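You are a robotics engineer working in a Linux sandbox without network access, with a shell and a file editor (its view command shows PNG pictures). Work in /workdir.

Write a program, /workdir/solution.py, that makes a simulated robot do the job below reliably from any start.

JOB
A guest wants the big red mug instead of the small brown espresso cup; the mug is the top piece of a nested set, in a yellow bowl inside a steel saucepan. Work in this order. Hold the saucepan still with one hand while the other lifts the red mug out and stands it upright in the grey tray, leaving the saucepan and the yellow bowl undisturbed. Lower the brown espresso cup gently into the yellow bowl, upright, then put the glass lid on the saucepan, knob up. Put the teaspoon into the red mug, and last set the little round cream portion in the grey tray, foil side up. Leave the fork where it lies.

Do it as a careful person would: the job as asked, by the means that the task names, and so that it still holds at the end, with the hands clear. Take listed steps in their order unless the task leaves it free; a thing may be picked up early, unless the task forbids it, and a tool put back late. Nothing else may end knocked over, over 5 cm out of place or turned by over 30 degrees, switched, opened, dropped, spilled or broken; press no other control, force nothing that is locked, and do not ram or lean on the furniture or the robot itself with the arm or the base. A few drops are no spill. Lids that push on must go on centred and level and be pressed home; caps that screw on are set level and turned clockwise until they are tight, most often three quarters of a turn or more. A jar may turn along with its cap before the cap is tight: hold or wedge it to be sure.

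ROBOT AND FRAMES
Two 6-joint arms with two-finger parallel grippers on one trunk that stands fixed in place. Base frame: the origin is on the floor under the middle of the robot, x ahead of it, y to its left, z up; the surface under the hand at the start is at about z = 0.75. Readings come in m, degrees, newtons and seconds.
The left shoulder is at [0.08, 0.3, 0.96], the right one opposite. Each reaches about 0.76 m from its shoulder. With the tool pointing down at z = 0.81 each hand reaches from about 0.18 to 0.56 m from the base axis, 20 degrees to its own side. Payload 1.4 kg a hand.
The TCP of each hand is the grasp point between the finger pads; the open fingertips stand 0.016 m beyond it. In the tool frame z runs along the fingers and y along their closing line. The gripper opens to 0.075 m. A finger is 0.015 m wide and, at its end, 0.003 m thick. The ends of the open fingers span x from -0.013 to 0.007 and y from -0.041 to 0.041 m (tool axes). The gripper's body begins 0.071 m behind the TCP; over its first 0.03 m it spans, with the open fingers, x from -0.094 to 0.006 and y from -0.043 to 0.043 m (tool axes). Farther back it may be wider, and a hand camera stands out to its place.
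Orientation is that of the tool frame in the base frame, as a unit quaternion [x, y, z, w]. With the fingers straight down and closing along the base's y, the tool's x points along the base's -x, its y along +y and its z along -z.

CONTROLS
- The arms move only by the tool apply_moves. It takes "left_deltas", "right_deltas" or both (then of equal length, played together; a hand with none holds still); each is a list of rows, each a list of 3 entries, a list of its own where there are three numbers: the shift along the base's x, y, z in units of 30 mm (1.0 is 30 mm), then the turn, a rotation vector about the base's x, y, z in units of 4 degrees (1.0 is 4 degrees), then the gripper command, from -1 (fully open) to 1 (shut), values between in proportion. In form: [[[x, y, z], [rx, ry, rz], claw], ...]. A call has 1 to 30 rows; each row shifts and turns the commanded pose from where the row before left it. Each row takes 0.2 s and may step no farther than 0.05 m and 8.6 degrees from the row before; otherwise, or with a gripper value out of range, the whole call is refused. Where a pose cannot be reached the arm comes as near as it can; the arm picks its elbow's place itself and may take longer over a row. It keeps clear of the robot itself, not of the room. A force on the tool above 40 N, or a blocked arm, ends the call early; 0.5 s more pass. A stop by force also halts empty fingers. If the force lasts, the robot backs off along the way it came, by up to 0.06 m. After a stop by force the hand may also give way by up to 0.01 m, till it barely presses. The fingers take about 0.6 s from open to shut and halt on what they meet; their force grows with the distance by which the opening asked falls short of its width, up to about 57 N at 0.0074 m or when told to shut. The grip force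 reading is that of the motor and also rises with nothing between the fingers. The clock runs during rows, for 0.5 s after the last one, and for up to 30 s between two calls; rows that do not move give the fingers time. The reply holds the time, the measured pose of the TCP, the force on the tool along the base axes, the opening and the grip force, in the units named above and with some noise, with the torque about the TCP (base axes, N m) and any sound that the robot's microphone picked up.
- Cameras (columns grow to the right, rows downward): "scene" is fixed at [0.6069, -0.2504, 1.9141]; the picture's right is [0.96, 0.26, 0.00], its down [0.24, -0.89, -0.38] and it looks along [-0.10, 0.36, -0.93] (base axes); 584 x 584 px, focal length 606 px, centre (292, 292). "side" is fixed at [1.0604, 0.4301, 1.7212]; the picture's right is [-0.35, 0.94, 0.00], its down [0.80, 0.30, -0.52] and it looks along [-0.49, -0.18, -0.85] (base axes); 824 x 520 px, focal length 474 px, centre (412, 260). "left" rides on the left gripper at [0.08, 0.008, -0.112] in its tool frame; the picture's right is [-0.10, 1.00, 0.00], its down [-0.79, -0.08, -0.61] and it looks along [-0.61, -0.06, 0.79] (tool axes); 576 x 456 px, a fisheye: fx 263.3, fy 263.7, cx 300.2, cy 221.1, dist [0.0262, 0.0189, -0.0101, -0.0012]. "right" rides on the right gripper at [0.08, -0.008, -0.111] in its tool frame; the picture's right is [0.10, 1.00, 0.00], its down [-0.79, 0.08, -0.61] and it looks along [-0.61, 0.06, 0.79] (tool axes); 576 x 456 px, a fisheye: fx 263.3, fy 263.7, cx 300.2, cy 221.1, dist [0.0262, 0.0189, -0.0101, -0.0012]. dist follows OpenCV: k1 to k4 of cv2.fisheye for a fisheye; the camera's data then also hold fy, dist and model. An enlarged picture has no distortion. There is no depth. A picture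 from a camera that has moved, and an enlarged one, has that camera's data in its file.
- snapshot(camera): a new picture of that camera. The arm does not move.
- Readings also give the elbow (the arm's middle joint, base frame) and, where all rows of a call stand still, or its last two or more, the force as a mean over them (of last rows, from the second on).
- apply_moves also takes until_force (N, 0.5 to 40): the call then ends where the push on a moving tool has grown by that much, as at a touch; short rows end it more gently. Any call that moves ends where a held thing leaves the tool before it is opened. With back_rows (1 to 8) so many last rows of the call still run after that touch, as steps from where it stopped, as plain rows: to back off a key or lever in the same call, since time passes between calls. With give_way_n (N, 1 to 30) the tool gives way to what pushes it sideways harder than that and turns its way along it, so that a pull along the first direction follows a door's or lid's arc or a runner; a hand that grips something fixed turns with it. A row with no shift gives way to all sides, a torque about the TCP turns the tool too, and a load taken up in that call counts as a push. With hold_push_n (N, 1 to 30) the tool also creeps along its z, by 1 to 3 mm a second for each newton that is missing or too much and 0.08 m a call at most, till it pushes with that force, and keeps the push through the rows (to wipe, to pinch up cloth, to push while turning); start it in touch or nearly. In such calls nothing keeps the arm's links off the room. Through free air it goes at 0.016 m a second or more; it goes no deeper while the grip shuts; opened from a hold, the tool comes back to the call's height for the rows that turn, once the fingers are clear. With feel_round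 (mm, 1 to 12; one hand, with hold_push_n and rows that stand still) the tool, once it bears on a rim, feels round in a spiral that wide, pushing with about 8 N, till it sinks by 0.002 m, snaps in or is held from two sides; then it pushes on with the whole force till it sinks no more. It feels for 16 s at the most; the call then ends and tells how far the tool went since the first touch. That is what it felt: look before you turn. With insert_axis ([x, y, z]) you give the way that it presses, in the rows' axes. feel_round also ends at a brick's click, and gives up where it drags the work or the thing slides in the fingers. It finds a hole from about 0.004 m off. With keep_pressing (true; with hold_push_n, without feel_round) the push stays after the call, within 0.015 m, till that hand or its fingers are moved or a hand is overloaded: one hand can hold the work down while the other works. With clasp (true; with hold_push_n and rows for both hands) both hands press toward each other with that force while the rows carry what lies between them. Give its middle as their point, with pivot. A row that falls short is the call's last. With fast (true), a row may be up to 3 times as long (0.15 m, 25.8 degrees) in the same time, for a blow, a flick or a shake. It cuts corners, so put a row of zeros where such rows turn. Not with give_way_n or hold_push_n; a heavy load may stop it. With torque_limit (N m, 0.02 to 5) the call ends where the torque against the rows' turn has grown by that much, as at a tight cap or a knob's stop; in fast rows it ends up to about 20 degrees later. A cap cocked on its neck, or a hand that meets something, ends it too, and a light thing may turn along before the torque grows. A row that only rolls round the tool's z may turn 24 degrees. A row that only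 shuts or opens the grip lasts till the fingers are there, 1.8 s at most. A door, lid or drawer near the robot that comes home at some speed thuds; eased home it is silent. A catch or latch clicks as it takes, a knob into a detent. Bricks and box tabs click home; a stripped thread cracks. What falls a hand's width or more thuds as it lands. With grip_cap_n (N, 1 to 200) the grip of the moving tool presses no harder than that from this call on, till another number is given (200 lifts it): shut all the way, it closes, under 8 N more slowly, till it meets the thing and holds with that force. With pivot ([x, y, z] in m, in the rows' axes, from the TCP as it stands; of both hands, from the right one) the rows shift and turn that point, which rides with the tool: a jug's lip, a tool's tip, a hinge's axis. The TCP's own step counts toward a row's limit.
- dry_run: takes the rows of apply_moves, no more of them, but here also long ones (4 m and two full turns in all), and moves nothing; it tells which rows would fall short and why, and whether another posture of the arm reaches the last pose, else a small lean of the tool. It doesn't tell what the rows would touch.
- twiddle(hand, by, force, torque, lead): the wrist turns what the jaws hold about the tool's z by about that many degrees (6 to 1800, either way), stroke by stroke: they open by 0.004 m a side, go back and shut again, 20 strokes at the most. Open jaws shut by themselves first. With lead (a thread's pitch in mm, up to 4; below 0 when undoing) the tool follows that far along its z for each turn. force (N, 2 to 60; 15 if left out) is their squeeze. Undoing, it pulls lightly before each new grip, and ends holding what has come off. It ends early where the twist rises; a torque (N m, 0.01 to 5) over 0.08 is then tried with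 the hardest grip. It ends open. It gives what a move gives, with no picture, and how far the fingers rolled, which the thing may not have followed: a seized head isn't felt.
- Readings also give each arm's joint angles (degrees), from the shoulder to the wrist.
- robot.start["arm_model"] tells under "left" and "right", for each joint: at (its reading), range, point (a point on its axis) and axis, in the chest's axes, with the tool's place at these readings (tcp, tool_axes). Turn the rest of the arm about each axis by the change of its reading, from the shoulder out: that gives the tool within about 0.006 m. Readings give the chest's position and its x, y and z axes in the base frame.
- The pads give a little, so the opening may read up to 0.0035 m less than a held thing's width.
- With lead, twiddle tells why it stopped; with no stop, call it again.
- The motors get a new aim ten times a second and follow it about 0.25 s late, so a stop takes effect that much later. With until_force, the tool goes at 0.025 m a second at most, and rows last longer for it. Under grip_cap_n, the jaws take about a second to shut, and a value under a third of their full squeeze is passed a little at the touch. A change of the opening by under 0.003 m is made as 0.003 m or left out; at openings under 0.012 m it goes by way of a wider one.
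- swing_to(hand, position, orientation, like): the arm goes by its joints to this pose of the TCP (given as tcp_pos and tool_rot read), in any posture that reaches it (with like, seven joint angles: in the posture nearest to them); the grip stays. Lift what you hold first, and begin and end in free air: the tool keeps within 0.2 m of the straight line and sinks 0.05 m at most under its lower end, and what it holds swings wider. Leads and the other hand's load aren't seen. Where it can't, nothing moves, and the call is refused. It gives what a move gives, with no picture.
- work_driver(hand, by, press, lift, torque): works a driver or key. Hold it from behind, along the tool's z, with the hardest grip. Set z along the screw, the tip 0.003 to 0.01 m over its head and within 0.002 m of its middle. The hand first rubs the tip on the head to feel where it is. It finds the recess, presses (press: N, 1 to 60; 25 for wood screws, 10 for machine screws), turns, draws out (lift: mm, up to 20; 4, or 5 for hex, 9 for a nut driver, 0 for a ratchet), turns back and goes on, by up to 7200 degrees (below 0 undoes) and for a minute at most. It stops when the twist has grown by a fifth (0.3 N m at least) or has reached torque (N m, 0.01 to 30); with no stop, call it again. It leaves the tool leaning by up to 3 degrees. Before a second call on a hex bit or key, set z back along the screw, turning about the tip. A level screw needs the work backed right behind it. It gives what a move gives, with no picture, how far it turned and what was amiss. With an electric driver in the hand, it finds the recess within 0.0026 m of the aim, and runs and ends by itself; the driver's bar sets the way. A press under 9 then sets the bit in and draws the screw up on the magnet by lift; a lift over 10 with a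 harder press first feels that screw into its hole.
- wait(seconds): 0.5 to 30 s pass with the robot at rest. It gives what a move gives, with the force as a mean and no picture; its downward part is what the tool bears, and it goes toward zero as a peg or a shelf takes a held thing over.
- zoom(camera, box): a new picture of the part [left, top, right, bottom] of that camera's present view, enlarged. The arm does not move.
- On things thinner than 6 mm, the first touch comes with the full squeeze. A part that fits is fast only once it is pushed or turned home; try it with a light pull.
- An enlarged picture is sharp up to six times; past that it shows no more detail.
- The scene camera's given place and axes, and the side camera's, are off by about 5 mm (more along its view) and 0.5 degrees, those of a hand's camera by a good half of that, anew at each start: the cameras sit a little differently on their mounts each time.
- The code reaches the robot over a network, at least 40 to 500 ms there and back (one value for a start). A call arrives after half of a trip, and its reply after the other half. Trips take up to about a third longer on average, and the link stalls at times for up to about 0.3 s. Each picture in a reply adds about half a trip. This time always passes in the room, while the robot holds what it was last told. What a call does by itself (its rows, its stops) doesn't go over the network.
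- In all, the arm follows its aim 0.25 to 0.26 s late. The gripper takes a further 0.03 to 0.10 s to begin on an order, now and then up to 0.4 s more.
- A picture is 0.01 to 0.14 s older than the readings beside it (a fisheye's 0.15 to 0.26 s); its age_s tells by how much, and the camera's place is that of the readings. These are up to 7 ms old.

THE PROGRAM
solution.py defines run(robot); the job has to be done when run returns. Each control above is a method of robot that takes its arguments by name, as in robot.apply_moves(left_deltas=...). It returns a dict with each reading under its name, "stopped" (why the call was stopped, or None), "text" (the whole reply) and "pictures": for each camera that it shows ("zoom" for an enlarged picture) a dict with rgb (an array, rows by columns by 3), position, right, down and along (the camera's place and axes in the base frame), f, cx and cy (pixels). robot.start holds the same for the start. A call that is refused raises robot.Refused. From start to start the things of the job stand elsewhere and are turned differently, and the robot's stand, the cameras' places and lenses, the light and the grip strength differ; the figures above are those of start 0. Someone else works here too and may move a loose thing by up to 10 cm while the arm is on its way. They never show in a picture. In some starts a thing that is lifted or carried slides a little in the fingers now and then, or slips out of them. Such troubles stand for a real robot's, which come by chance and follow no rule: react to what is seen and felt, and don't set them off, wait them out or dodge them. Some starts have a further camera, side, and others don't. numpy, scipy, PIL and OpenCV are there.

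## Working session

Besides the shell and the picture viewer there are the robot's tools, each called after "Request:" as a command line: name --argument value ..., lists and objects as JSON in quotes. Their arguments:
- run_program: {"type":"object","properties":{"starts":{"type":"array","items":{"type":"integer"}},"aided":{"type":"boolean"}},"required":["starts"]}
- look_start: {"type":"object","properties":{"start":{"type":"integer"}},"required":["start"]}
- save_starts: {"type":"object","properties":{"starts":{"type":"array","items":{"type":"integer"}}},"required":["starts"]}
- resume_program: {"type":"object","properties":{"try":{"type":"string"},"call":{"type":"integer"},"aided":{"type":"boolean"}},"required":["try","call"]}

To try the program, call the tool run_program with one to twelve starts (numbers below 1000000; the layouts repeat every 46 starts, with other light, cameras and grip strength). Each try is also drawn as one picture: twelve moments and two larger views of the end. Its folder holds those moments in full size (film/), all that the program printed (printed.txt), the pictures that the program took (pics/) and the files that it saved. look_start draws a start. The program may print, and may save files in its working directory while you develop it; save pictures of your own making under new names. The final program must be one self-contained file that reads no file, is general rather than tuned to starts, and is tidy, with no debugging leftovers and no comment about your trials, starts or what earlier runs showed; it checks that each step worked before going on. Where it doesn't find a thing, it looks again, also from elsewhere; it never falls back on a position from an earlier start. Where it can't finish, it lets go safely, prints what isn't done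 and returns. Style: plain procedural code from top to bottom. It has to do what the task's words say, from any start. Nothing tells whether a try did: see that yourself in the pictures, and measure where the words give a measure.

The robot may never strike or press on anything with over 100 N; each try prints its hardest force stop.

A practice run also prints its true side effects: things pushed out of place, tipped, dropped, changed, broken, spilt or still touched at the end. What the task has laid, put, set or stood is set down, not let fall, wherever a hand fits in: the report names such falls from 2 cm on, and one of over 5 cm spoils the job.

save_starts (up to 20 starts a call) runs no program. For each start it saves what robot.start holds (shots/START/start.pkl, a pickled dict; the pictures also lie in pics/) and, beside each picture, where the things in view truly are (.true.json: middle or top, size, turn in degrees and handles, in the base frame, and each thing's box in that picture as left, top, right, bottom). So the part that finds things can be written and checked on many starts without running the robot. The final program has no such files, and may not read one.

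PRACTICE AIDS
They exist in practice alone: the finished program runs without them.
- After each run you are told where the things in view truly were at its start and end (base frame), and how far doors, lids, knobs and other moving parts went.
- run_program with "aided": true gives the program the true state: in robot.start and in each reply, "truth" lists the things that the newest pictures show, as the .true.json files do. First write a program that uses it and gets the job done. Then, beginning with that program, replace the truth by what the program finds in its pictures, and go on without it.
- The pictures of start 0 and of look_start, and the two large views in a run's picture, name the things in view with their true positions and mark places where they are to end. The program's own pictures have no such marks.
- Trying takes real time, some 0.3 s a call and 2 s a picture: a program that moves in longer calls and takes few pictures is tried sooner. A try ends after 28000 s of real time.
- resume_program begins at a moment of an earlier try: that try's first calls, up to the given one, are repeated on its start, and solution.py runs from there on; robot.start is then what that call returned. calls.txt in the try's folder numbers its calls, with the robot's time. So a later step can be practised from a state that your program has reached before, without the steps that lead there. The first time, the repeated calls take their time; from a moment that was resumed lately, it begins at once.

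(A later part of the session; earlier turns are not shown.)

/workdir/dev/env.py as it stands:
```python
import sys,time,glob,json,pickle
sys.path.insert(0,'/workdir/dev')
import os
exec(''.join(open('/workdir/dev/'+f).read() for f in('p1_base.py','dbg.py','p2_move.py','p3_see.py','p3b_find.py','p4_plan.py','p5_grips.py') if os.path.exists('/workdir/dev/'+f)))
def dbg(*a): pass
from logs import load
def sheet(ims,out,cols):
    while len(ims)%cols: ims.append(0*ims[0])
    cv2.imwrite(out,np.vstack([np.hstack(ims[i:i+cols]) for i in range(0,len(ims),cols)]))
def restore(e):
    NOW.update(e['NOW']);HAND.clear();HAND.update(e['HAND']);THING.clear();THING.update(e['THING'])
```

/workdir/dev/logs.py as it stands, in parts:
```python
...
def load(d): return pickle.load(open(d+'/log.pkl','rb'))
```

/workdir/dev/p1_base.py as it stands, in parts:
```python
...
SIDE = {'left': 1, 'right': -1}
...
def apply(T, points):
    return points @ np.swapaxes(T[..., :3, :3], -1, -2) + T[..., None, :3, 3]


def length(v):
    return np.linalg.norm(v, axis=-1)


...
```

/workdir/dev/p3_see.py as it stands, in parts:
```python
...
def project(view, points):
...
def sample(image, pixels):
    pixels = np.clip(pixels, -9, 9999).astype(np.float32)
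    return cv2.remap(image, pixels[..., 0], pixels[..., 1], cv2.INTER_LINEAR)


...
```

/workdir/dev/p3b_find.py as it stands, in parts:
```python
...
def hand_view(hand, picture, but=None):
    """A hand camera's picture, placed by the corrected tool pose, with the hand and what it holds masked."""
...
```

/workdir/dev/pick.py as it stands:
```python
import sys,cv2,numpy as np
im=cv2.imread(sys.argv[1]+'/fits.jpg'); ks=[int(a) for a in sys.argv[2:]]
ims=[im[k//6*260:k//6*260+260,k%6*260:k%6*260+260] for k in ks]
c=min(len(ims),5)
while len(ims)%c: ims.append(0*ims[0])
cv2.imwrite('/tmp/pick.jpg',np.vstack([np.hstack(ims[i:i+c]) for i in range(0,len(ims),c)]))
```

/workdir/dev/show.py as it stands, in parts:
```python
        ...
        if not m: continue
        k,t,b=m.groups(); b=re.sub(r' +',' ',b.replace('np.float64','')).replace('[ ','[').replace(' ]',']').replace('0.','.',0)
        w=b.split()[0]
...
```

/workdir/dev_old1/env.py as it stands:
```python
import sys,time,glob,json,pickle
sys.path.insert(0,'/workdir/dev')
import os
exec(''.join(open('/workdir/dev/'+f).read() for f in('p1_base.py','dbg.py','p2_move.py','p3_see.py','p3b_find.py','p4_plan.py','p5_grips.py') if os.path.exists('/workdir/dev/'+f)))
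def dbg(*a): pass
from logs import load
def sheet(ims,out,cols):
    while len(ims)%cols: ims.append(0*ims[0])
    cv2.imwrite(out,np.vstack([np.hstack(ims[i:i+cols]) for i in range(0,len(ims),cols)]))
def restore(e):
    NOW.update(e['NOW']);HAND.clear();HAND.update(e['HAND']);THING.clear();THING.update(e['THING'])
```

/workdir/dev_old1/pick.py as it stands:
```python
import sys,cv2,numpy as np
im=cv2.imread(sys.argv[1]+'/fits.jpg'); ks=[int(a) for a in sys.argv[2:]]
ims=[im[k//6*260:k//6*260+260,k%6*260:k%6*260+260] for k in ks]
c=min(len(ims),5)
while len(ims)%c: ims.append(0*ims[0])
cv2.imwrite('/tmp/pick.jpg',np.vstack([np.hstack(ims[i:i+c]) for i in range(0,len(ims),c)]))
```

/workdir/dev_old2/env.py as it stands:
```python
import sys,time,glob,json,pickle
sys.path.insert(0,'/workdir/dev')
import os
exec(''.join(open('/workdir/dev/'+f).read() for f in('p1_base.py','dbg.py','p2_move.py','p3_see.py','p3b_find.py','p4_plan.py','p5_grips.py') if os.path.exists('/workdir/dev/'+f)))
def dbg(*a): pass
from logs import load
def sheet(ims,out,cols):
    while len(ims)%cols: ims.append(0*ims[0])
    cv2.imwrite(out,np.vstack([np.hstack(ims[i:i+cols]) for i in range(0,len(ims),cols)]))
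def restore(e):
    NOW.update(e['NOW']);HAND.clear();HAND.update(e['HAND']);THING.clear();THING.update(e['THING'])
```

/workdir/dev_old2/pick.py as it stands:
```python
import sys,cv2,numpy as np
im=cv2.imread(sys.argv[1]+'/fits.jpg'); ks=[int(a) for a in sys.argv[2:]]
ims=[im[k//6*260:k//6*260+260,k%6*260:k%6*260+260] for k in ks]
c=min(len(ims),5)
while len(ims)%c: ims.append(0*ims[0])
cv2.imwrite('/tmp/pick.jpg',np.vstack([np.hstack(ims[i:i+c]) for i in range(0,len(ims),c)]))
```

```bash
cd /workdir; python3 dev/show.py runs/021_start{10,19,25,5}
```

```text
## 021_start10

=mug[19 16s] L l pan d14 q.67 -3,-31,14/-1,-0,-2 #8; put mug value .28 [.444 -.257 .753] [1. 10. 132. -14. -1. 3.]; truth | mug [.436 -.264 .754] y148 t0 | bowl [.545 .133 .754] y-176 t15; 
=cup[83 151s] L l cup d14 q.67 -6,28,-3/4,-1,0 #30; L l pan d14 q.94 3,-23,-13/-1,0,1 #36; touched early 8.8; L s cup d8 q.56 -6,5,-9/0,1,0 #45; truth | cup [.543 .136 .765] y135 t13; 
=lid[123 227s] lid off [-.5 .3 .]; truth | lid [.55 .131 .837] y1 t0; 
=spoon[164 306s] !! stopped in row 1 (left hand): the force on the tool passed its limit at 47 N (the readings are from after the stop); the commanded pose is now the measured one ['stopped in row 1 (left hand): the force on the tool passed its li; TROUBLE[183] the spoon is not between the fingers; L s spoon d8 q.76 17,-9,0/0,-0,7 #74; truth | spoon [.465 .349 .75] y-111 t0; 
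=spoon[194 356s] !! stopped in row 2 (left hand): the held thing left the tool; the commanded pose is now the measured one ['stopped in row 2 (left hand): the held thing left the tool; the commanded pose is now the measured one']; TROUBLE[211] stopped in row 2 (left hand): the held thing left the tool; the commanded pose is now the measured one; L s spoon d8 q.22 22,-4,0/0,-0,4 #84; truth | spoon [.501 .341 .75] y-91 t0; 
=spoon[224 404s] !! stopped in row 1 (left hand): the held thing left the tool; the commanded pose is now the measured one ['stopped in row 1 (left hand): the held thing left the tool; the commanded pose is now the measured one']; TROUBLE[247] the spoon is not between the fingers; L s spoon d8 q.84 14,0,0/0,-0,3 #95; truth | spoon [.514 .341 .75] y-87 t0; 
=spoon[259 464s] !! stopped in row 3 (left hand): the held thing left the tool; the commanded pose is now the measured one ['stopped in row 3 (left hand): the held thing left the tool; the commanded pose is now the measured one']; TROUBLE[283] stopped in row 3 (left hand): the held thing left the tool; the commanded pose is now the measured one; L s spoon d8 q.80 18,2,0/-0,-0,9 #105; truth | spoon [.532 .344 .75] y-78 t0; END 522
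## 021_start19

=mug[19 15s] L l pan d14 q.85 -25,8,-18/2,4,-2 #8; truth | mug [.415 -.216 .754] y171 t0 | bowl [.545 .184 .754] y-175 t14; 
=cup[89 143s] touched early 6.2; L s cup d8 q.60 1,10,-6/-0,0,-0 #46; truth | cup [.547 .191 .766] y77 t7 | bowl [.55 .186 .754] y-173 t13; 
=lid[133 217s] lid off [-.5 -.7 .]; truth | lid [.55 .18 .837] y-83 t1; 
=spoon[177 290s] choose spoon [('left', (-8.16)), ('right', (-8.2))]; L l spoon d4 q.78 3,-1,-7/-0,0,0 #69; truth | spoon [.304 .426 .75] y-60 t0; 
=spoon[216 350s] !! stopped in row 1 (left hand): the force on the tool passed its limit at 40 N (the readings are from after the stop); the commanded pose is now the measured one ['stopped in row 1 (left hand): the force on the tool passed its li; TROUBLE[232] the spoon is not between the fingers; L s spoon d8 q.72 24,9,0/-0,-0,0 #87; truth | spoon [.326 .436 .75] y-60 t180; 
=spoon[243 386s] L l mug d14 q.85 1,30,-22/3,3,0 #94; H l spoon d3 q.35 -0,1,-0/1,-1,-0 #97; truth | spoon [.419 -.219 .807] y121 t129; 
=cream[284 464s] !! stopped in row 3 (right hand): the force on the tool passed its limit at 40 N (the readings are from after the stop); the commanded pose is now the measured one ['stopped in row 3 (right hand): the force on the tool passed its ; TROUBLE[306] stopped in row 3 (right hand): the force on the tool passed its limit at 40 N (the readings are from after the stop); the commanded pose is now the measured one; 
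=cream[316 520s] TROUBLE[339] the cream is not between the fingers; 
=cream[350 582s] put cream value .28 [.366 -.291 .753] [-1. 13. 138. -5. -9. -16.]; H r cream d3 q.85 -1,-2,-0/-6,3,-0 #127; L s tray d8 q.96 6,-5,0/-0,0,2 #133; L s cream d8 q.69 7,-5,-1/-0,0,-0 #135; truth | mug [.42 -.221 .754] y173 t0 | tray [.417 -.24 .75] y110 t0 | cream [.363 -.287 .753] y-50 t0 | spoon [.425 -.224 .807] y123 t129; END 667
## 021_start25

=mug[19 15s] L l pan d14 q.82 -6,-21,13/-4,-1,-1 #8; put mug value .25 [.457 -.25 .753] [-4. 16. 125. -12. -19. -14.]; H r mug d3 q.50 0,-1,-0/-0,-0,-0 #18; L r mug d6 q.90 -12,5,0/-4,-2,-0 #22; touched early 6.1; truth | mug [.461 -.244 .754] y176 t0 | bowl [.545 .134 .754] y-175 t14; 
=cup[87 139s] L s cup d8 q.65 -9,7,-1/-0,0,-0 #46; truth | cup [.541 .139 .766] y-168 t10; 
=lid[134 215s] choose lid [('left', (-8.0)), ('right', (-18.0))]; L s lid d8 q.38 25,4,0/2,5,-0 #56; 
=lid[168 268s] choose lid [('left', (-8.0)), ('right', (-18.0))]; L s lid d8 q.40 28,-1,0/-1,1,-0 #68; truth | lid [.82 .35 .75] y-11 t0; 
=lid[202 323s] choose lid [('left', (-8.0)), ('right', (-18.0))]; L s lid d8 q.38 25,5,0/1,5,-0 #80; 
=lid[235 375s] choose lid [('left', (-8.0)), ('right', (-18.0))]; L s lid d8 q.40 26,4,0/1,4,-0 #92; truth | lid [.822 .35 .75] y-11 t0; END 429
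## 021_start5

=mug[19 16s] grip right mug value .27 [48. 64. 38. 17. 19. 3.]; put mug value .13 [.512 -.219 .753] [-3. 29. 108. -9. -32. -20.]; H r mug d3 q.74 6,3,2/2,-3,0 #20; L r mug d6 q.89 -10,2,0/-1,-2,-0 #22; truth | mug [.513 -.224 .754] y-172 t0 | bowl [.544 .184 .754] y-175 t15; 
=cup[95 157s] L s cup d8 q.60 -8,5,-1/0,-0,-0 #46; truth | cup [.54 .188 .765] y141 t9; 
=lid[140 235s] H l lid d3 q.60 -1,8,2/7,-2,-0 #54; lid off [1.2 .1 .]; truth | lid [.551 .181 .839] y151 t0; truth | lid [.551 .181 .837] y151 t0; 
=spoon[189 317s] L l spoon d4 q.08 -8,-1,-2/-0,0,1 #68; TROUBLE[197] the left hand does not see the spoon where it was; L s spoon d8 q.05 -7,-2,0/0,-0,3 #74; truth | spoon [.286 .543 .75] y-163 t0; 
=spoon[209 347s] L l mug d14 q.95 5,-18,23/-5,0,-0 #82; !! stopped in row 5 (left hand): the held thing left the tool; the commanded pose is now the measured one ['stopped in row 5 (left hand): the held thing left the tool; the commanded pose is now the measured one']; TROUBLE[234] stopped in row 5 (left hand): the held thing left the tool; the commanded pose is now the measured one; L s spoon d8 q.06 -12,0,0/0,0,-2 #88; L s spoon d8 q.31 -12,1,0/-0,-0,3 #89; L s spoon d8 q.30 -2,-3,0/0,0,-5 #90; L s spoon d8 q.49 1,4,0/0,-0,5 #91; L s spoon d8 q.33 2,-3,0/0,-0,0 #92; truth | spoon [.389 -.216 .771] y-30 t18; 
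=spoon[253 418s] L r spoon d14 q.51 34,-7,19/-1,-2,3 #94; L r spoon d4 q.43 6,3,1/0,0,-0 #95; L r spoon d4 q.38 4,5,2/-0,0,-2 #96; L r spoon d4 q.42 1,1,-1/0,1,2 #97; H r spoon d4 q.36 1,-2,5/1,1,0 #98; H r spoon d3 q.31 -0,-5,-0/2,-2,0 #99; L r mug d14 q1.00 -30,14,8/-0,-2,-0 #100; L r mug d5 q.42 -0,3,-0/-0,-0,-0 #102; H r spoon d3 q.46 0,-2,0/-3,3,1 #103; L r mug d5 q.00 0,0,0/0,0,0 #104; TROUBLE[285] the right hand does not see the mug where it was; truth | mug [.516 -.226 .754] y-168 t0 | spoon [.502 -.404 .959] y-38 t92; 
=spoon[295 501s] H r spoon d3 q.44 0,-7,-1/3,-1,1 #110; L r mug d14 q.12 -2,-6,0/0,-0,-0 #111; TROUBLE[298] the right hand does not see the mug where it was; truth | spoon [.518 -.4 .974] y6 t94; touched early 7.4; END 561
```

```bash
cd /workdir; sed -n '/===== spoon/,/TROUBLE/p' runs/021_start10/dbg.txt | head -48 | sed 's/offset//; s/doubt //; s/  */ /g; s/np.float64//g' | cut -c1-170; ls runs/021_start10/pics | grep png | awk -F_ '$1>200 && $1<270' | grep left | tr '\n' ' '
```

```text
[164 306s] ===== spoon
[164 306s] choose spoon [('left', (1.79)), ('right', (-8.19))]
[164 306s] grip left spoon value 1.79 [ 16. 48. 69. 62. -4. -48.]
[165 312s] jaws left 0.075 0.0746 0.1
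[165 312s] travel left height 0.883 space 0.103
[166 319s] drive l 29 at [0.479 0.407 0.881] miss [0.8 0.4 1.7] [-0.1 -0.1 0. ] bias [ 0. -1. -0.] elb 56 F [-9.9, -1.0, -2.7] 
[167 319s] mount left [2.1 1.9 3. ] 0.7544186155215695
[167 319s] LOOK l spoon 0.014 q 0.79 [ 6.7 0.1 -14.7] [ 0.3 0.3 -3.3] [ 12. 15. -13.] #65
[168 321s] jaws left 0.03 0.0294 0.1
[168 321s] grip left spoon value 1.79 [ 15. 51. 66. 61. -5. -45.]
[169 324s] drive l 13 at [0.48 0.407 0.83 ] miss [-0.2 0.5 -2.3] [-0.2 0.2 0.2] bias [ 1. -1. 1.] elb 61 F [-2.9, -0.5, 1.0] 
[170 326s] drive l 2 at [0.48 0.406 0.828] miss [-0.3 1.1 0.1] [0.4 0. 0.2] bias [ 1. -0. -1.] elb 61 F [-5.9, -2.0, 0.6] 
[171 326s] LOOK l spoon 0.004 q 0.79 [-4.6 5.5 -1. ] [-0.2 0.1 0.7] [ 2. 17. 2.] #66
[172 329s] drive l 8 at [0.479 0.409 0.795] miss [ 0. -1.7 -0.8] [-0.1 0.5 -0.1] bias [ 1. 1. -1.] elb 66 F [0.3, -1.0, 2.0] 
[173 329s] LOOK l spoon 0.004 q 0.76 [-2. 3.2 0.7] [-0.4 0.2 -0.4] [ 7. 11. 3.] #67
[174 331s] drive l 6 at [0.48 0.406 0.77 ] miss [-0.5 1.1 -2.2] [-0.2 0. 0. ] bias [ 1. -1. -2.] elb 67 F [-0.5, 0.1, 3.0] 
[175 332s] drive l 2 at [0.48 0.407 0.77 ] miss [-0.4 0.8 -1.8] [ 0.1 0.2 -0.1] bias [ 0. 0. -4.] elb 67 F [-1.0, -1.0, 3.6] 
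[176 334s] drive l 2 at [0.48 0.407 0.77 ] miss [-0.4 0.5 -1.6] [ 0.4 -0.3 -0. ] bias [-0. 1. -6.] elb 66 F [-4.0, -2.2, 4.2] 
[177 334s] LOOK l spoon 0.004 q 0.91 [-2.3 2. -0.2] [-0. -0.1 0.7] [9. 7. 3.] #68
[178 336s] drive l 3 at [0.482 0.405 0.77 ] miss [-2.8 2.1 -2.1] [0.5 0.4 0.3] bias [-1. 2. -7.] elb 67 F [2.4, -0.8, 2.4] 
[179 337s] drive l 2 at [0.482 0.406 0.77 ] miss [-2.6 1.9 -2. ] [0.6 0.7 0.1] bias [-3. 4. -9.] elb 68 F [4.1, -1.3, 3.8] 
[180 338s] drive l 2 at [0.481 0.405 0.769] miss [-1.6 2.1 -1. ] [ 0.6 0.5 -0.2] bias [ -6. 6. -11.] elb 68 F [-5.4, -4.2, 6.9] 
[181 339s] drive l 2 at [0.482 0.406 0.769] miss [-2.4 1.9 -1.2] [0.6 0.3 0.1] bias [ -8. 8. -12.] elb 67 F [-1.5, -1.9, 5.7] 
[182 341s] drive l 6 at [0.482 0.406 0.768] miss [-0. -0.4 -7.9] [-0.1 0.1 0.1] bias [-10. 10. -14.] elb 67 F [3.1, -0.7, 9.3] contact
[183 342s] !! stopped in row 1 (left hand): the force on the tool passed its limit at 47 N (the readings are from after the stop); the commanded pose is now the measured 
[183 342s] jaws left 0 0.0 45.1
[183 342s] TROUBLE the spoon is not between the fingers
[194 356s] ===== spoon
[194 356s] choose spoon [('left', (1.78)), ('right', (-8.2))]
[194 356s] grip left spoon value 1.78 [ 18. 56. 58. 66. -0. -52.]
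[195 362s] jaws left 0.075 0.0749 0.1
[195 362s] travel left height 0.883 space 0.103
[196 369s] drive l 30 at [0.49 0.401 0.885] miss [ 1.6 -0.3 -1.6] [ 0.4 1. -2.3] bias [-19. 4. -28.] elb 48 F [-4.4, -0.9, -0.6] 
[197 369s] LOOK l spoon 0.014 q 0.82 [-4.9 -3.3 -5.4] [ 3.1 -1.4 -2.5] [0. 0. 0.] #75
[198 371s] jaws left 0.03 0.0294 0.1
[198 371s] grip left spoon value 1.78 [ 15. 52. 66. 60. -2. -51.]
[199 374s] drive l 12 at [0.49 0.401 0.825] miss [1.1 0.3 3.2] [ 0.7 -0.7 0.3] bias [-18. 4. -30.] elb 60 F [2.6, 1.4, 1.3] 
[200 376s] drive l 3 at [0.493 0.402 0.828] miss [-1.4 -0.9 0.5] [-0.2 0. 0.1] bias [-17. 4. -27.] elb 61 F [5.5, 2.1, -0.6] 
[201 376s] LOOK l spoon 0.004 q 0.79 [-1.4 3.4 0.8] [ 0.2 -0.1 0.2] [ 6. 12. 2.] #76
[202 378s] drive l 7 at [0.492 0.4 0.798] miss [-0.4 0.7 -4.5] [-0.1 0.8 0.2] bias [-18. 3. -26.] elb 65 F [0.4, -0.8, 1.5] 
[203 380s] drive l 3 at [0.491 0.401 0.794] miss [ 0.4 0.1 -0.3] [ 0. -0.3 -0.1] bias [-19. 4. -30.] elb 64 F [-2.6, -2.0, 0.5] 
[204 380s] LOOK l spoon 0.004 q 0.78 [-2.2 1.9 -0.1] [-0.3 0.1 0. ] [8. 8. 1.] #77
[205 382s] drive l 6 at [0.492 0.401 0.77 ] miss [-0.8 0. -2.4] [-0.2 -0.1 -0.1] bias [-18. 4. -30.] elb 66 F [0.1, -0.4, 1.6] 
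[206 384s] drive l 2 at [0.492 0.401 0.769] miss [-0.6 0.2 -1.4] [ 0.5 0.3 -0.2] bias [-19. 4. -30.] elb 66 F [4.3, 1.8, 1.5] 
[207 384s] LOOK l spoon 0.004 q 0.91 [-0.9 0.9 0.8] [-0.3 0. 0.2] [10. 6. 2.] #78
[208 386s] drive l 2 at [0.492 0.4 0.769] miss [-0.6 0.5 -0.9] [0.2 0.2 0.3] bias [-20. 4. -30.] elb 66 F [-0.1, -0.7, 1.3] 
[209 387s] drive l 6 at [0.493 0.4 0.768] miss [-0.7 0. -8. ] [-0.1 0.2 0. ] bias [-20. 4. -30.] elb 67 F [2.0, 0.6, 5.3] contact
[210 389s] jaws left 0 0.0138 58.2
203_left.png 205_left.png 209_left.png 231_left.png 236_left.png 239_left.png 242_left.png 265_left.png 269_left.png 
```

```bash
cd /workdir; python3 - <<'E'
import cv2,numpy as np,glob
def crop(f): return cv2.resize(cv2.imread(f)[60:260,170:430],None,fx=2,fy=2,interpolation=cv2.INTER_CUBIC)
a=[crop('runs/021_start10/pics/%s_left.png'%n) for n in(205,209,242)]
print(sorted(glob.glob('runs/021_start5/pics/2[4-9]*left.png')),sorted(glob.glob('runs/021_start19/pics/2[2-9]*left.png')))
b=[crop(f) for f in sorted(glob.glob('runs/021_start5/pics/2[4-9]*left.png'))[-3:]]
cv2.imwrite('/tmp/a.jpg',np.vstack([np.hstack(a),np.hstack(b)]))
E
```

```text
['runs/021_start5/pics/244_left.png', 'runs/021_start5/pics/247_left.png', 'runs/021_start5/pics/249_left.png', 'runs/021_start5/pics/252_left.png', 'runs/021_start5/pics/262_left.png', 'runs/021_start5/pics/267_left.png'] ['runs/021_start19/pics/227_left.png', 'runs/021_start19/pics/231_left.png', 'runs/021_start19/pics/252_left.png', 'runs/021_start19/pics/255_left.png', 'runs/021_start19/pics/257_left.png', 'runs/021_start19/pics/260_left.png', 'runs/021_start19/pics/281_left.png', 'runs/021_start19/pics/284_left.png', 'runs/021_start19/pics/286_left.png', 'runs/021_start19/pics/288_left.png', 'runs/021_start19/pics/296_left.png']
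```

View /tmp/a.jpg

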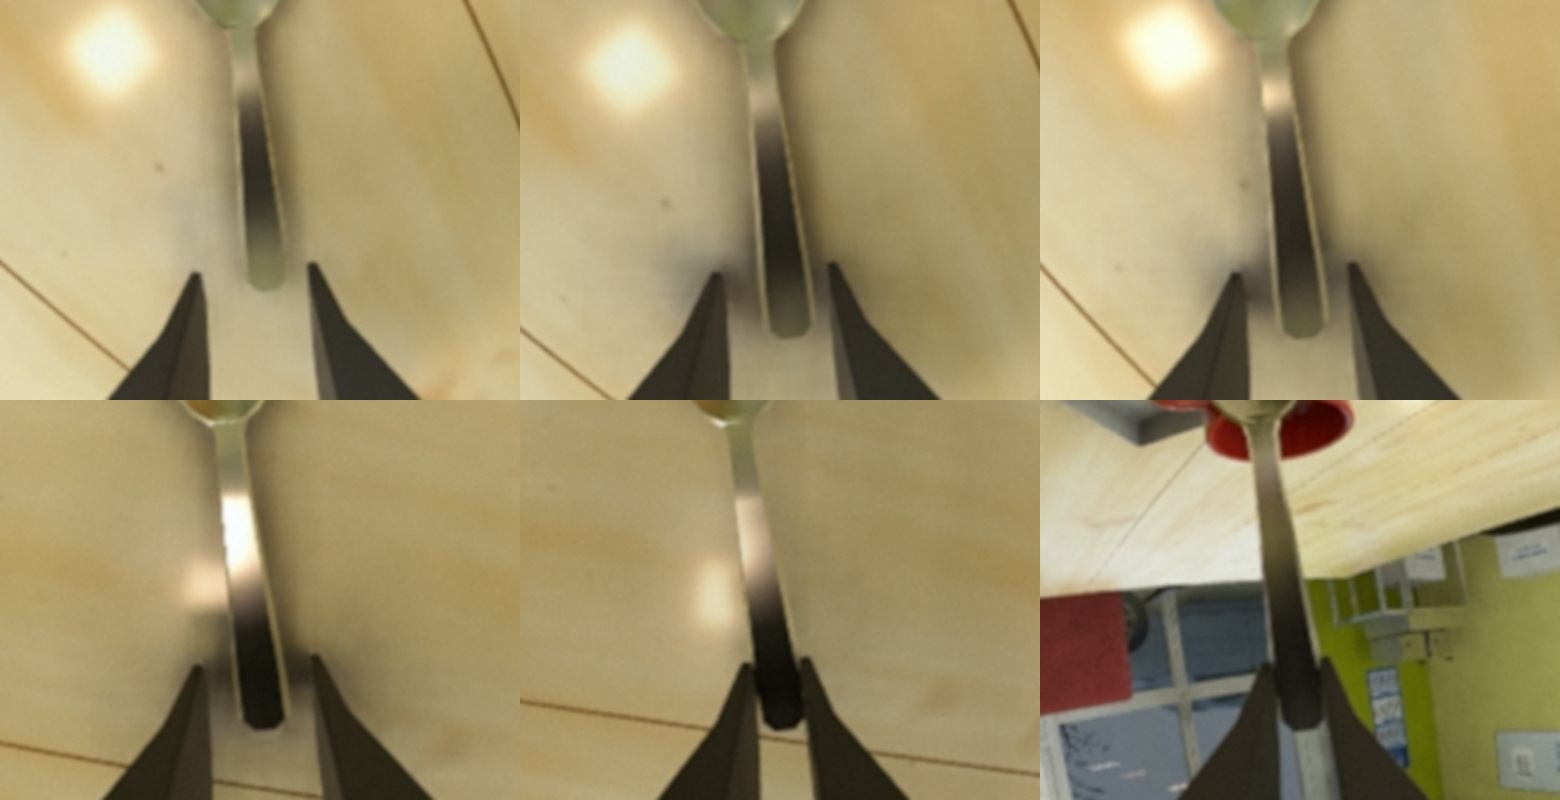

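```bash
cd /workdir; cat dev/logs.py; cat > /tmp/c1.py <<'E'
exec(open('/workdir/dev/env.py').read())
C=[]
for d in sorted(glob.glob('/workdir/runs/02[01]_*')):
    for e in pickle.load(open(d+'/log.pkl','rb')):
        if e['kind']=='look' and e['pic'] is not None and 'spoon' in e['truth'] and e['hand'] in SIDE:
            restore(e); v=hand_view(e['hand'],e['pic']); S=e['truth']['spoon']
            if S[2,3]>.76: continue
            eye=apply(np.linalg.inv(S),v['T'][None,:3,3])[0]; px=project(v,apply(S,np.array([[-.06,0,0],[.06,0,0]])))
            if sample(v['seen'],px[None]).min() and px.min()>10 and px[:,1].max()<440:
                C.append((abs(eye[1])/length(eye)**2,d[-10:],e['call'],eye,px,v['rgb']))
C.sort(key=lambda c:-c[0]); ims=[]
for c in C[:8]:
    print(c[:4]); m=c[4].mean(0); r=length(c[4][0]-c[4][1])*.7; k=200/r
    ims.append(cv2.warpAffine(c[5][...,::-1].astype(np.uint8),np.array([[k,0,200-k*m[0]],[0,k,200-k*m[1]]]),(400,400),flags=cv2.INTER_CUBIC))
sheet(ims,'/tmp/a.jpg',4)
E
python3 /tmp/c1.py
```

```text
import pickle,glob,numpy as np
def load(d): return pickle.load(open(d+'/log.pkl','rb'))
(np.float64(3.5494314185286515), '21_start10', 95, array([ 0.01 , -0.229,  0.11 ]))
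(np.float64(3.196535688817868), '21_start10', 93, array([ 0.013, -0.234,  0.135]))
(np.float64(2.7978324808778723), '21_start10', 91, array([ 0.017, -0.242,  0.166]))
(np.float64(2.264364563877428), '21_start10', 88, array([ 0.024, -0.255,  0.217]))
(np.float64(0.9572547603675258), '21_start10', 31, array([ 0.293, -0.106,  0.119]))
(np.float64(0.949364626836552), '21_start10', 29, array([ 0.296, -0.115,  0.141]))
(np.float64(0.9458303632586795), '21_start10', 27, array([ 0.302, -0.129,  0.169]))
(np.float64(0.8826640449469954), '21_start10', 23, array([ 0.313, -0.148,  0.218]))
```

View /tmp/a.jpg

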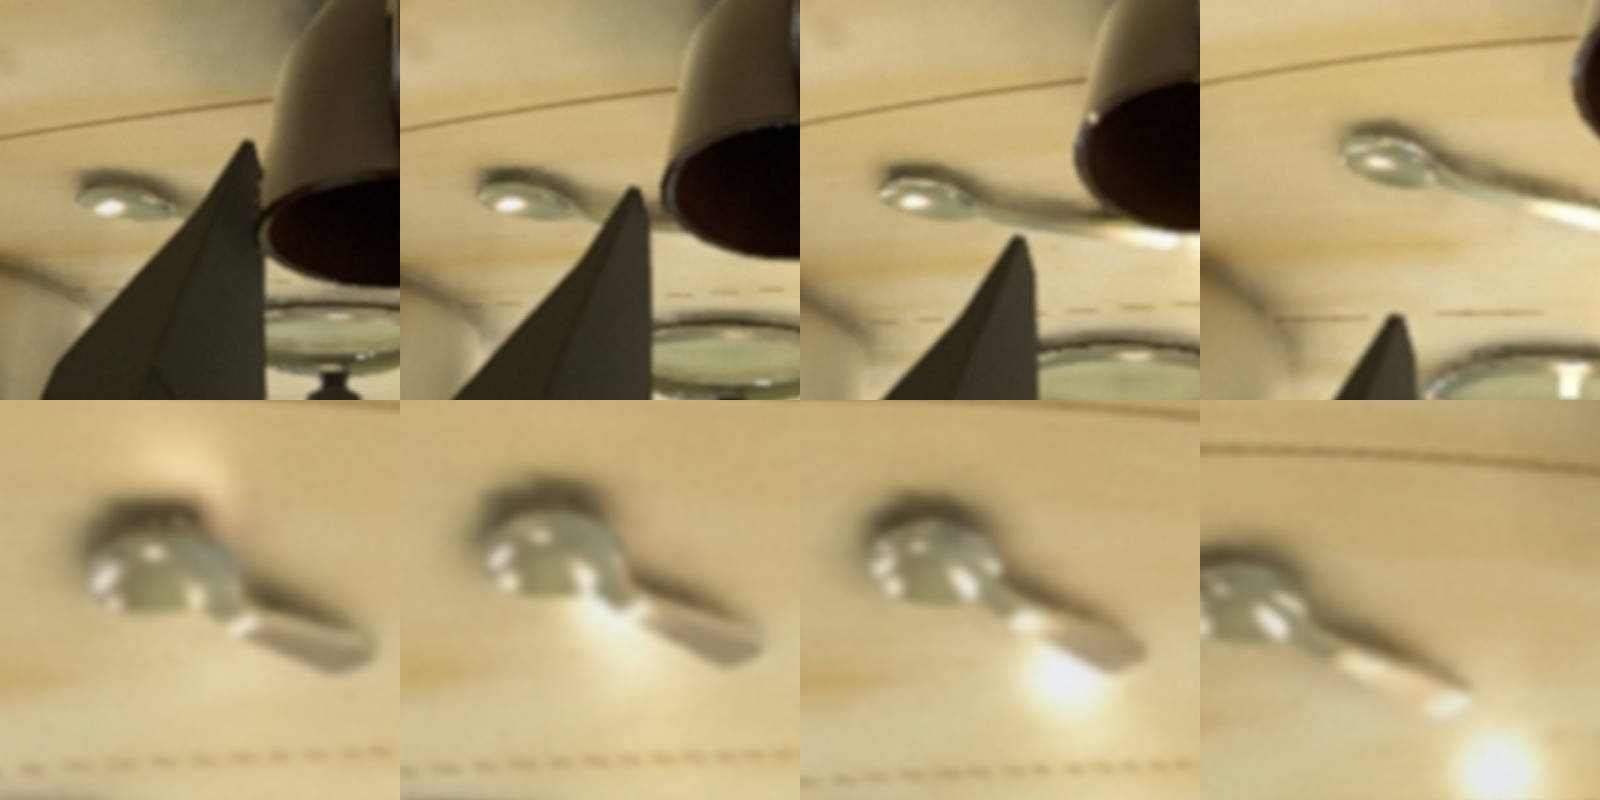

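```bash
cd /workdir; f() { sed 's/offset//; s/doubt //; s/  */ /g; s/np.float64//g; s/drive //' | cut -c1-135; }; sed -n '/===== cream/,$p' runs/021_start19/dbg.txt | grep -v 'LOOK s\|jaws r.*0.0[67]\|travel' | sed -n '1,54p' | f; echo; sed -n '/===== lid/,/LOOK s/p' runs/021_start25/dbg.txt | sed -n '3p;14,30p' | f
```

```text
[284 464s] ===== cream
[284 464s] choose cream [('left', (-8.45)), ('right', (0.92))]
[284 464s] grip right cream value 0.92 [ 57. 34. 104. 11. -18. -28.]
[287 480s] r 46 at [0.262 0.033 0.929] miss [-0.7 2. -2. ] [ 0.3 -0.4 -0.1] bias [0. 0. 2.] elb 96 F [3.9, 2.7, 1.4] 
[288 482s] r 6 at [0.26 0.035 0.868] miss [ 1.3 -0.6 -1.6] [ 0. -0.1 -0.3] bias [-1. 2. 0.] elb 105 F [0.4, -0.4, 2.9] 
[289 482s] mount right [ 1.1 -7.2 3.3] 0.6147517550623848
[289 482s] LOOK r cream 0.014 q 0.92 [-15.3 18.5 10.2] [ 3.3 -0.1 -0. ] [0. 0. 0.] #104
[290 484s] grip right cream value 0.93 [ 60. 33. 107. 6. -18. -25.]
[291 486s] r 11 at [0.261 0.054 0.819] miss [-0.2 0.5 -0.4] [0. 0.1 0.4] bias [ 1. 1. -1.] elb 109 F [-0.4, -3.7, 3.1] 
[292 486s] LOOK r cream 0.004 q 0.82 [-1.8 3. 0.7] [0.6 0.2 0. ] [ 16. -12. -6.] #105
[293 489s] r 7 at [0.259 0.067 0.788] miss [2.3 0.6 0.2] [ 0.1 -0.1 -0.3] bias [ 1. 2. -2.] elb 108 F [-1.7, -3.0, 0.9] 
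[294 490s] r 2 at [0.264 0.068 0.788] miss [-2.4 -0.2 0.5] [-0.1 0. 0.2] bias [ 3. 3. -1.] elb 107 F [-1.5, -0.2, 0.7] 
[295 491s] r 2 at [0.261 0.068 0.788] miss [ 0.2 -0.1 0.6] [ 0. -0.2 0.2] bias [ 0. 2. -1.] elb 108 F [2.4, 1.7, -2.1] 
[296 491s] LOOK r cream 0.004 q 0.83 [1.4 1.9 0.4] [1.1 0.3 0. ] [ 17. -14. -7.] #106
[297 493s] r 6 at [0.26 0.074 0.767] miss [ 1.5 1. -2.7] [ 0.3 0.5 -0.2] bias [ 1. 2. -0.] elb 108 F [-2.4, -6.1, 5.5] 
[298 494s] r 2 at [0.26 0.074 0.767] miss [ 1.3 0.9 -3. ] [ 0. -0.9 0.3] bias [ 2. 3. -3.] elb 107 F [-4.4, -4.5, 7.2] 
[299 495s] r 2 at [0.26 0.074 0.767] miss [ 0.9 0.9 -2.5] [ 0.1 -0.7 0.2] bias [ 3. 4. -6.] elb 107 F [-3.2, -5.6, 12.0] 
[300 496s] r 2 at [0.26 0.074 0.767] miss [ 0.9 0.9 -2.2] [ 0.1 -0.4 -0.1] bias [ 4. 5. -8.] elb 107 F [-3.0, -7.3, 13.6] 
[301 497s] r 2 at [0.26 0.074 0.766] miss [ 1.1 0.5 -2. ] [ 0.2 -0. 0. ] bias [ 5. 6. -11.] elb 107 F [-3.2, -6.8, 17.1] 
[302 497s] LOOK r cream 0.004 q 0.82 [ 0. 2.1 -1.4] [0.3 0.8 0. ] [ 15. -16. -7.] #107
[303 499s] r 3 at [0.26 0.072 0.768] miss [ 1.5 2.6 -3.6] [0.4 0.1 0.2] bias [ 6. 6. -13.] elb 107 F [-8.0, -13.9, 18.7] 
[304 500s] r 3 at [0.26 0.072 0.768] miss [ 1.2 2.6 -3.5] [ 0.1 -0.6 -0.1] bias [ 8. 9. -16.] elb 107 F [-10.8, -17.2, 24.3] 
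[305 501s] r 3 at [0.261 0.073 0.768] miss [ 0.5 2.4 -3.6] [ 0.4 -0.6 0.3] bias [ 9. 11. -20.] elb 107 F [-9.9, -20.6, 28.6] 
[306 502s] !! stopped in row 3 (right hand): the force on the tool passed its limit at 40 N (the readings are from after the stop); the
[306 502s] TROUBLE stopped in row 3 (right hand): the force on the tool passed its limit at 40 N (the readings are from after the stop)
[309 508s] r 12 at [0.261 0.063 0.822] miss [-1.4 -2. 5.5] [-0.1 0.8 -0.1] bias [0. 0. 0.] elb 106 F [-0.9, 0.3, -2.2] contact
[311 520s] r 58 at [ 0.092 -0.659 0.979] miss [-2.5 -1.3 1.3] [ 0.7 -0.9 -0.5] bias [0. 0. 0.] elb 93 F [0.7, -3.1, 1.0] 
[316 520s] ===== cream
[316 520s] choose cream [('left', (-8.44)), ('right', (0.92))]
[316 520s] grip right cream value 0.92 [ 57. 34. 104. 11. -18. -28.]
[319 536s] r 46 at [0.259 0.036 0.923] miss [ 2.1 -0.9 3.6] [-1.1 1.5 0.2] bias [-2. -1. 1.] elb 99 F [-0.2, -1.3, 1.2] 
[320 538s] r 6 at [0.263 0.035 0.868] miss [-2. -0.3 -1.6] [0. 0.4 0. ] bias [-0. -2. 5.] elb 105 F [-0.1, 0.3, 2.0] 
[321 538s] mount right [ 1.2 -7.3 3.3] 0.6383024029359927
[321 538s] LOOK r cream 0.014 q 0.88 [-15.8 18.5 10.2] [ 3.4 -0.2 -0. ] [0. 0. 0.] #113
[322 540s] grip right cream value 0.93 [ 60. 33. 107. 6. -18. -25.]
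[323 542s] r 11 at [0.262 0.053 0.818] miss [-1.1 1.7 0.2] [0.1 0. 0. ] bias [-2. -2. 3.] elb 109 F [-0.6, -1.2, 1.0] 
[324 543s] r 2 at [0.259 0.055 0.817] miss [1.8 0.2 0.9] [ 0.2 -0. -0.1] bias [-3. -1. 4.] elb 109 F [-1.8, -2.8, -0.4] 
[325 544s] r 2 at [0.261 0.055 0.818] miss [ 0.3 -0.5 0. ] [-0.1 0. -0.2] bias [-2. -1. 5.] elb 109 F [-2.7, -4.1, 0.4] 
[326 544s] LOOK r cream 0.004 q 0.83 [-0.4 2.7 0.9] [0.7 0.1 0. ] [ 16. -12. -6.] #114
[327 547s] r 7 at [0.262 0.067 0.788] miss [-0.6 0.9 -0.3] [ 0.1 -0.3 0.2] bias [-1. -1. 5.] elb 108 F [-1.5, -3.1, 1.2] 
[328 547s] LOOK r cream 0.004 q 0.83 [ 1.1 2.2 -0.1] [0.9 0.3 0. ] [ 16. -14. -7.] #115
[329 549s] r 6 at [0.261 0.075 0.767] miss [ 0.5 -0.6 -3. ] [ 0.1 -0. 0.1] bias [-2. -0. 4.] elb 107 F [-1.6, -4.0, 4.9] 
[330 550s] r 2 at [0.261 0.075 0.767] miss [ 0.6 -0.2 -2.7] [ 0.1 -0. 0.2] bias [-1. -1. 1.] elb 107 F [-2.5, -3.0, 8.0] 
[331 551s] r 2 at [0.261 0.075 0.767] miss [ 0.6 -0.1 -2.7] [-0.1 -0.3 -0. ] bias [-1. -1. -1.] elb 107 F [-2.5, -4.2, 9.3] 
[332 552s] r 2 at [0.261 0.075 0.767] miss [ 0.3 0.1 -2.5] [-0.3 -0.2 0.1] bias [-0. -1. -4.] elb 108 F [-2.9, -4.9, 10.8] 
[333 553s] r 2 at [0.261 0.075 0.767] miss [ 0.2 0. -2.4] [-0.4 -0.3 0.1] bias [ 0. -1. -6.] elb 108 F [-5.1, -10.6, 12.6] 
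[334 553s] LOOK r cream 0.004 q 0.82 [ 0.2 2.5 -0.9] [0.6 0.6 0. ] [ 15. -15. -6.] #116
[335 554s] r 2 at [0.26 0.073 0.768] miss [ 0.8 2.1 -3.2] [0.4 0.2 0.1] bias [ 0. -1. -9.] elb 107 F [-7.8, -13.0, 15.3] 
[336 556s] r 2 at [0.261 0.073 0.768] miss [ 0.7 1.9 -3.4] [ 0.4 -0.7 -0.1] bias [ 1. 1. -12.] elb 107 F [-8.0, -13.2, 20.0] 
[337 556s] r 2 at [0.261 0.073 0.767] miss [-0.1 1.8 -3. ] [ 0.4 -0.5 0.5] bias [ 2. 3. -16.] elb 107 F [-6.6, -13.9, 24.8] 
[338 558s] r 2 at [0.261 0.073 0.767] miss [ 0.2 1.6 -2.6] [ 0.2 -0.2 0.4] bias [ 2. 5. -19.] elb 107 F [-6.1, -14.3, 28.9] 
[339 563s] jaws right 0 0.0533 5.8
[339 563s] TROUBLE the cream is not between the fingers
[343 569s] r 12 at [0.258 0.071 0.798] miss [-3.6 -9.5 25.9] [-1.2 1.8 -1.4] bias [ 2. 6. -21.] elb 108 F [0.3, 1.1, -2.2] contact

[134 215s] grip left lid value 0.44 [ 4. 71. 38. 21. 3. -2.]
[143 239s] l 2 at [0.715 0.341 0.793] miss [ 1.3 -0.4 2.7] [ 0. -0.5 -0.2] bias [-1. -0. -1.] elb 43 F [-0.3, 0.6, -0.5] 
[144 240s] l 2 at [0.715 0.34 0.794] miss [1.4 0.8 1.9] [-0.2 -0.5 0.3] bias [-0. -1. 2.] elb 43 F [5.2, 0.1, -1.7] 
[145 241s] l 2 at [0.716 0.339 0.795] miss [0.7 1.2 1.4] [ 0. -0.3 0.1] bias [ 1. -0. 4.] elb 43 F [-2.9, -0.8, -1.9] 
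[146 241s] LOOK l lid 0.004 q 0.92 [-0.4 -1.1 2. ] [-0.1 0.1 -0. ] [ 1. -5. -10.] #51
[147 243s] l 5 at [0.73 0.343 0.781] miss [-4.2 -2.1 -7.1] [-0.1 1.3 -0.1] bias [2. 1. 5.] elb 38 F [-9.1, -1.1, 1.1] 
[148 244s] l 3 at [0.726 0.341 0.775] miss [-0.7 -0.2 -1.5] [-0. 0.3 -0.2] bias [-2. -1. -2.] elb 38 F [1.9, 0.2, 2.3] 
[149 244s] LOOK l lid 0.004 q 0.92 [-0.6 0.3 -1.6] [-0. -0.1 -0. ] [ 1. -4. -13.] #52
[150 246s] l 2 at [0.727 0.34 0.778] miss [-1.4 0.8 -3.8] [0.1 0.2 0.1] bias [-3. -1. -3.] elb 38 F [4.0, -0.6, 0.9] 
[151 247s] l 2 at [0.729 0.341 0.778] miss [-3.7 -0.3 -3.8] [-0.2 1.1 0.1] bias [-4. -0. -7.] elb 39 F [10.9, 0.6, 2.7] 
[152 248s] l 3 at [0.729 0.342 0.777] miss [-3.7 -0.5 -3.5] [-0. 1.1 -0.2] bias [ -8. -1. -11.] elb 39 F [5.4, -0.3, 2.1] 
[153 249s] l 3 at [0.728 0.342 0.777] miss [-2.8 -0.4 -3. ] [-0.1 0.8 0.1] bias [-12. -1. -14.] elb 39 F [-3.4, -0.8, 2.0] 
[154 251s] l 5 at [0.728 0.342 0.774] miss [ 0.2 -0. 3.2] [0.1 0. 0.2] bias [-15. -2. -17.] elb 39 F [5.1, 0.2, 8.3] contact
[155 254s] l 13 at [0.685 0.34 0.764] miss [ 2.9 -0.7 12.7] [ 0.1 -0.6 -0.2] bias [-15. -2. -17.] elb 60 F [6.7, 0.3, 2.4] contact
[156 255s] l 4 at [0.685 0.34 0.766] miss [-0.1 0.2 -1.8] [ 0.2 -0.3 -0.3] bias [-15. -2. -17.] elb 60 F [-4.5, -0.8, 1.2] contact
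[157 258s] l 11 at [0.659 0.339 0.801] miss [12. 0.1 19. ] [ 0.5 -3.7 -0.2] bias [-15. -2. -17.] elb 65 F [6.2, 0.9, -1.2] 
[157 258s] travel left height 0.831 space 0.051
[159 268s] l 43 at [0.089 0.661 0.982] miss [ 1.4 -0.6 -2.4] [-0.4 -0.7 0.4] bias [-3. -2. 2.] elb 92 F [1.1, 2.9, 1.2] 
```

```bash
cd /workdir; python3 dev/pick.py runs/021_start5 81 82 99 100 102 103 104 110 111 94; cp /tmp/pick.jpg /tmp/p1.jpg; python3 dev/pick.py runs/021_start19 93 94 95 96 97 98 99 100 127 128; python3 -c "
import cv2,numpy as np
cv2.imwrite('/tmp/a.jpg',np.vstack([cv2.imread('/tmp/p1.jpg'),cv2.imread('/tmp/pick.jpg')]))"; grep 'put spoon\|grip .* spoon' runs/021_start{5,19}/dbg.txt | cut -c10-130
```

```text
start5/dbg.txt:[189 317s] grip left spoon value 1.80 [31. 45. 76. 61. -2.  7.]
start5/dbg.txt:[193 330s] grip left spoon value 1.80 [31. 47. 75. 63. -2.  9.]
start5/dbg.txt:[209 347s] grip left spoon value 1.79 [40. 50. 69. 65. -2. 23.]
start5/dbg.txt:[213 361s] grip left spoon value 1.79 [41. 50. 70. 66. -3. 23.]
start5/dbg.txt:[229 383s] put spoon value 0.88 [ 0.522 -0.227  0.822] [-49.  59.  54.  -4.   0.   3.]
start5/dbg.txt:[253 418s] grip right spoon value 1.11 [ 26.  18. 124.  21.  19.  47.]
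start5/dbg.txt:[259 446s] grip right spoon value 1.12 [ 22.  17. 122.  20.  18.  39.]
start5/dbg.txt:[275 468s] put spoon value 0.37 [ 0.522 -0.21   0.82 ] [ -5.  37.  86.  42. -43. 113.]
start5/dbg.txt:[295 501s] put spoon value 0.37 [ 0.522 -0.211  0.82 ] [ -6.  49.  64.  68. -47.  86.]
start5/dbg.txt:[307 519s] put spoon value 0.98 [ 0.37 -0.06  0.75] [ 37.  24. 119.  14.  -2.  -5.]
start19/dbg.txt:[177 290s] grip left spoon value 3.34 [35. 40. 97. 61. -0. 18.]
start19/dbg.txt:[181 301s] grip left spoon value 3.34 [33. 38. 98. 63. -1. 14.]
start19/dbg.txt:[196 321s] put spoon value 2.55 [0.32 0.42 0.75] [ 16.  27. 115.  42. -16.  77.]
start19/dbg.txt:[216 350s] grip left spoon value 1.74 [ 46.  23. 120.  35.   4. -72.]
start19/dbg.txt:[220 361s] grip left spoon value 1.74 [ 45.  21. 123.  35.   2. -73.]
start19/dbg.txt:[243 386s] grip left spoon value 1.72 [ 41.  28. 109.  43.   0. -79.]
start19/dbg.txt:[247 398s] grip left spoon value 1.72 [ 40.  24. 113.  43.  -2. -79.]
start19/dbg.txt:[260 416s] put spoon value 0.75 [ 0.43  -0.233  0.822] [-57.  52.  80. -32.  -5.   2.]
```

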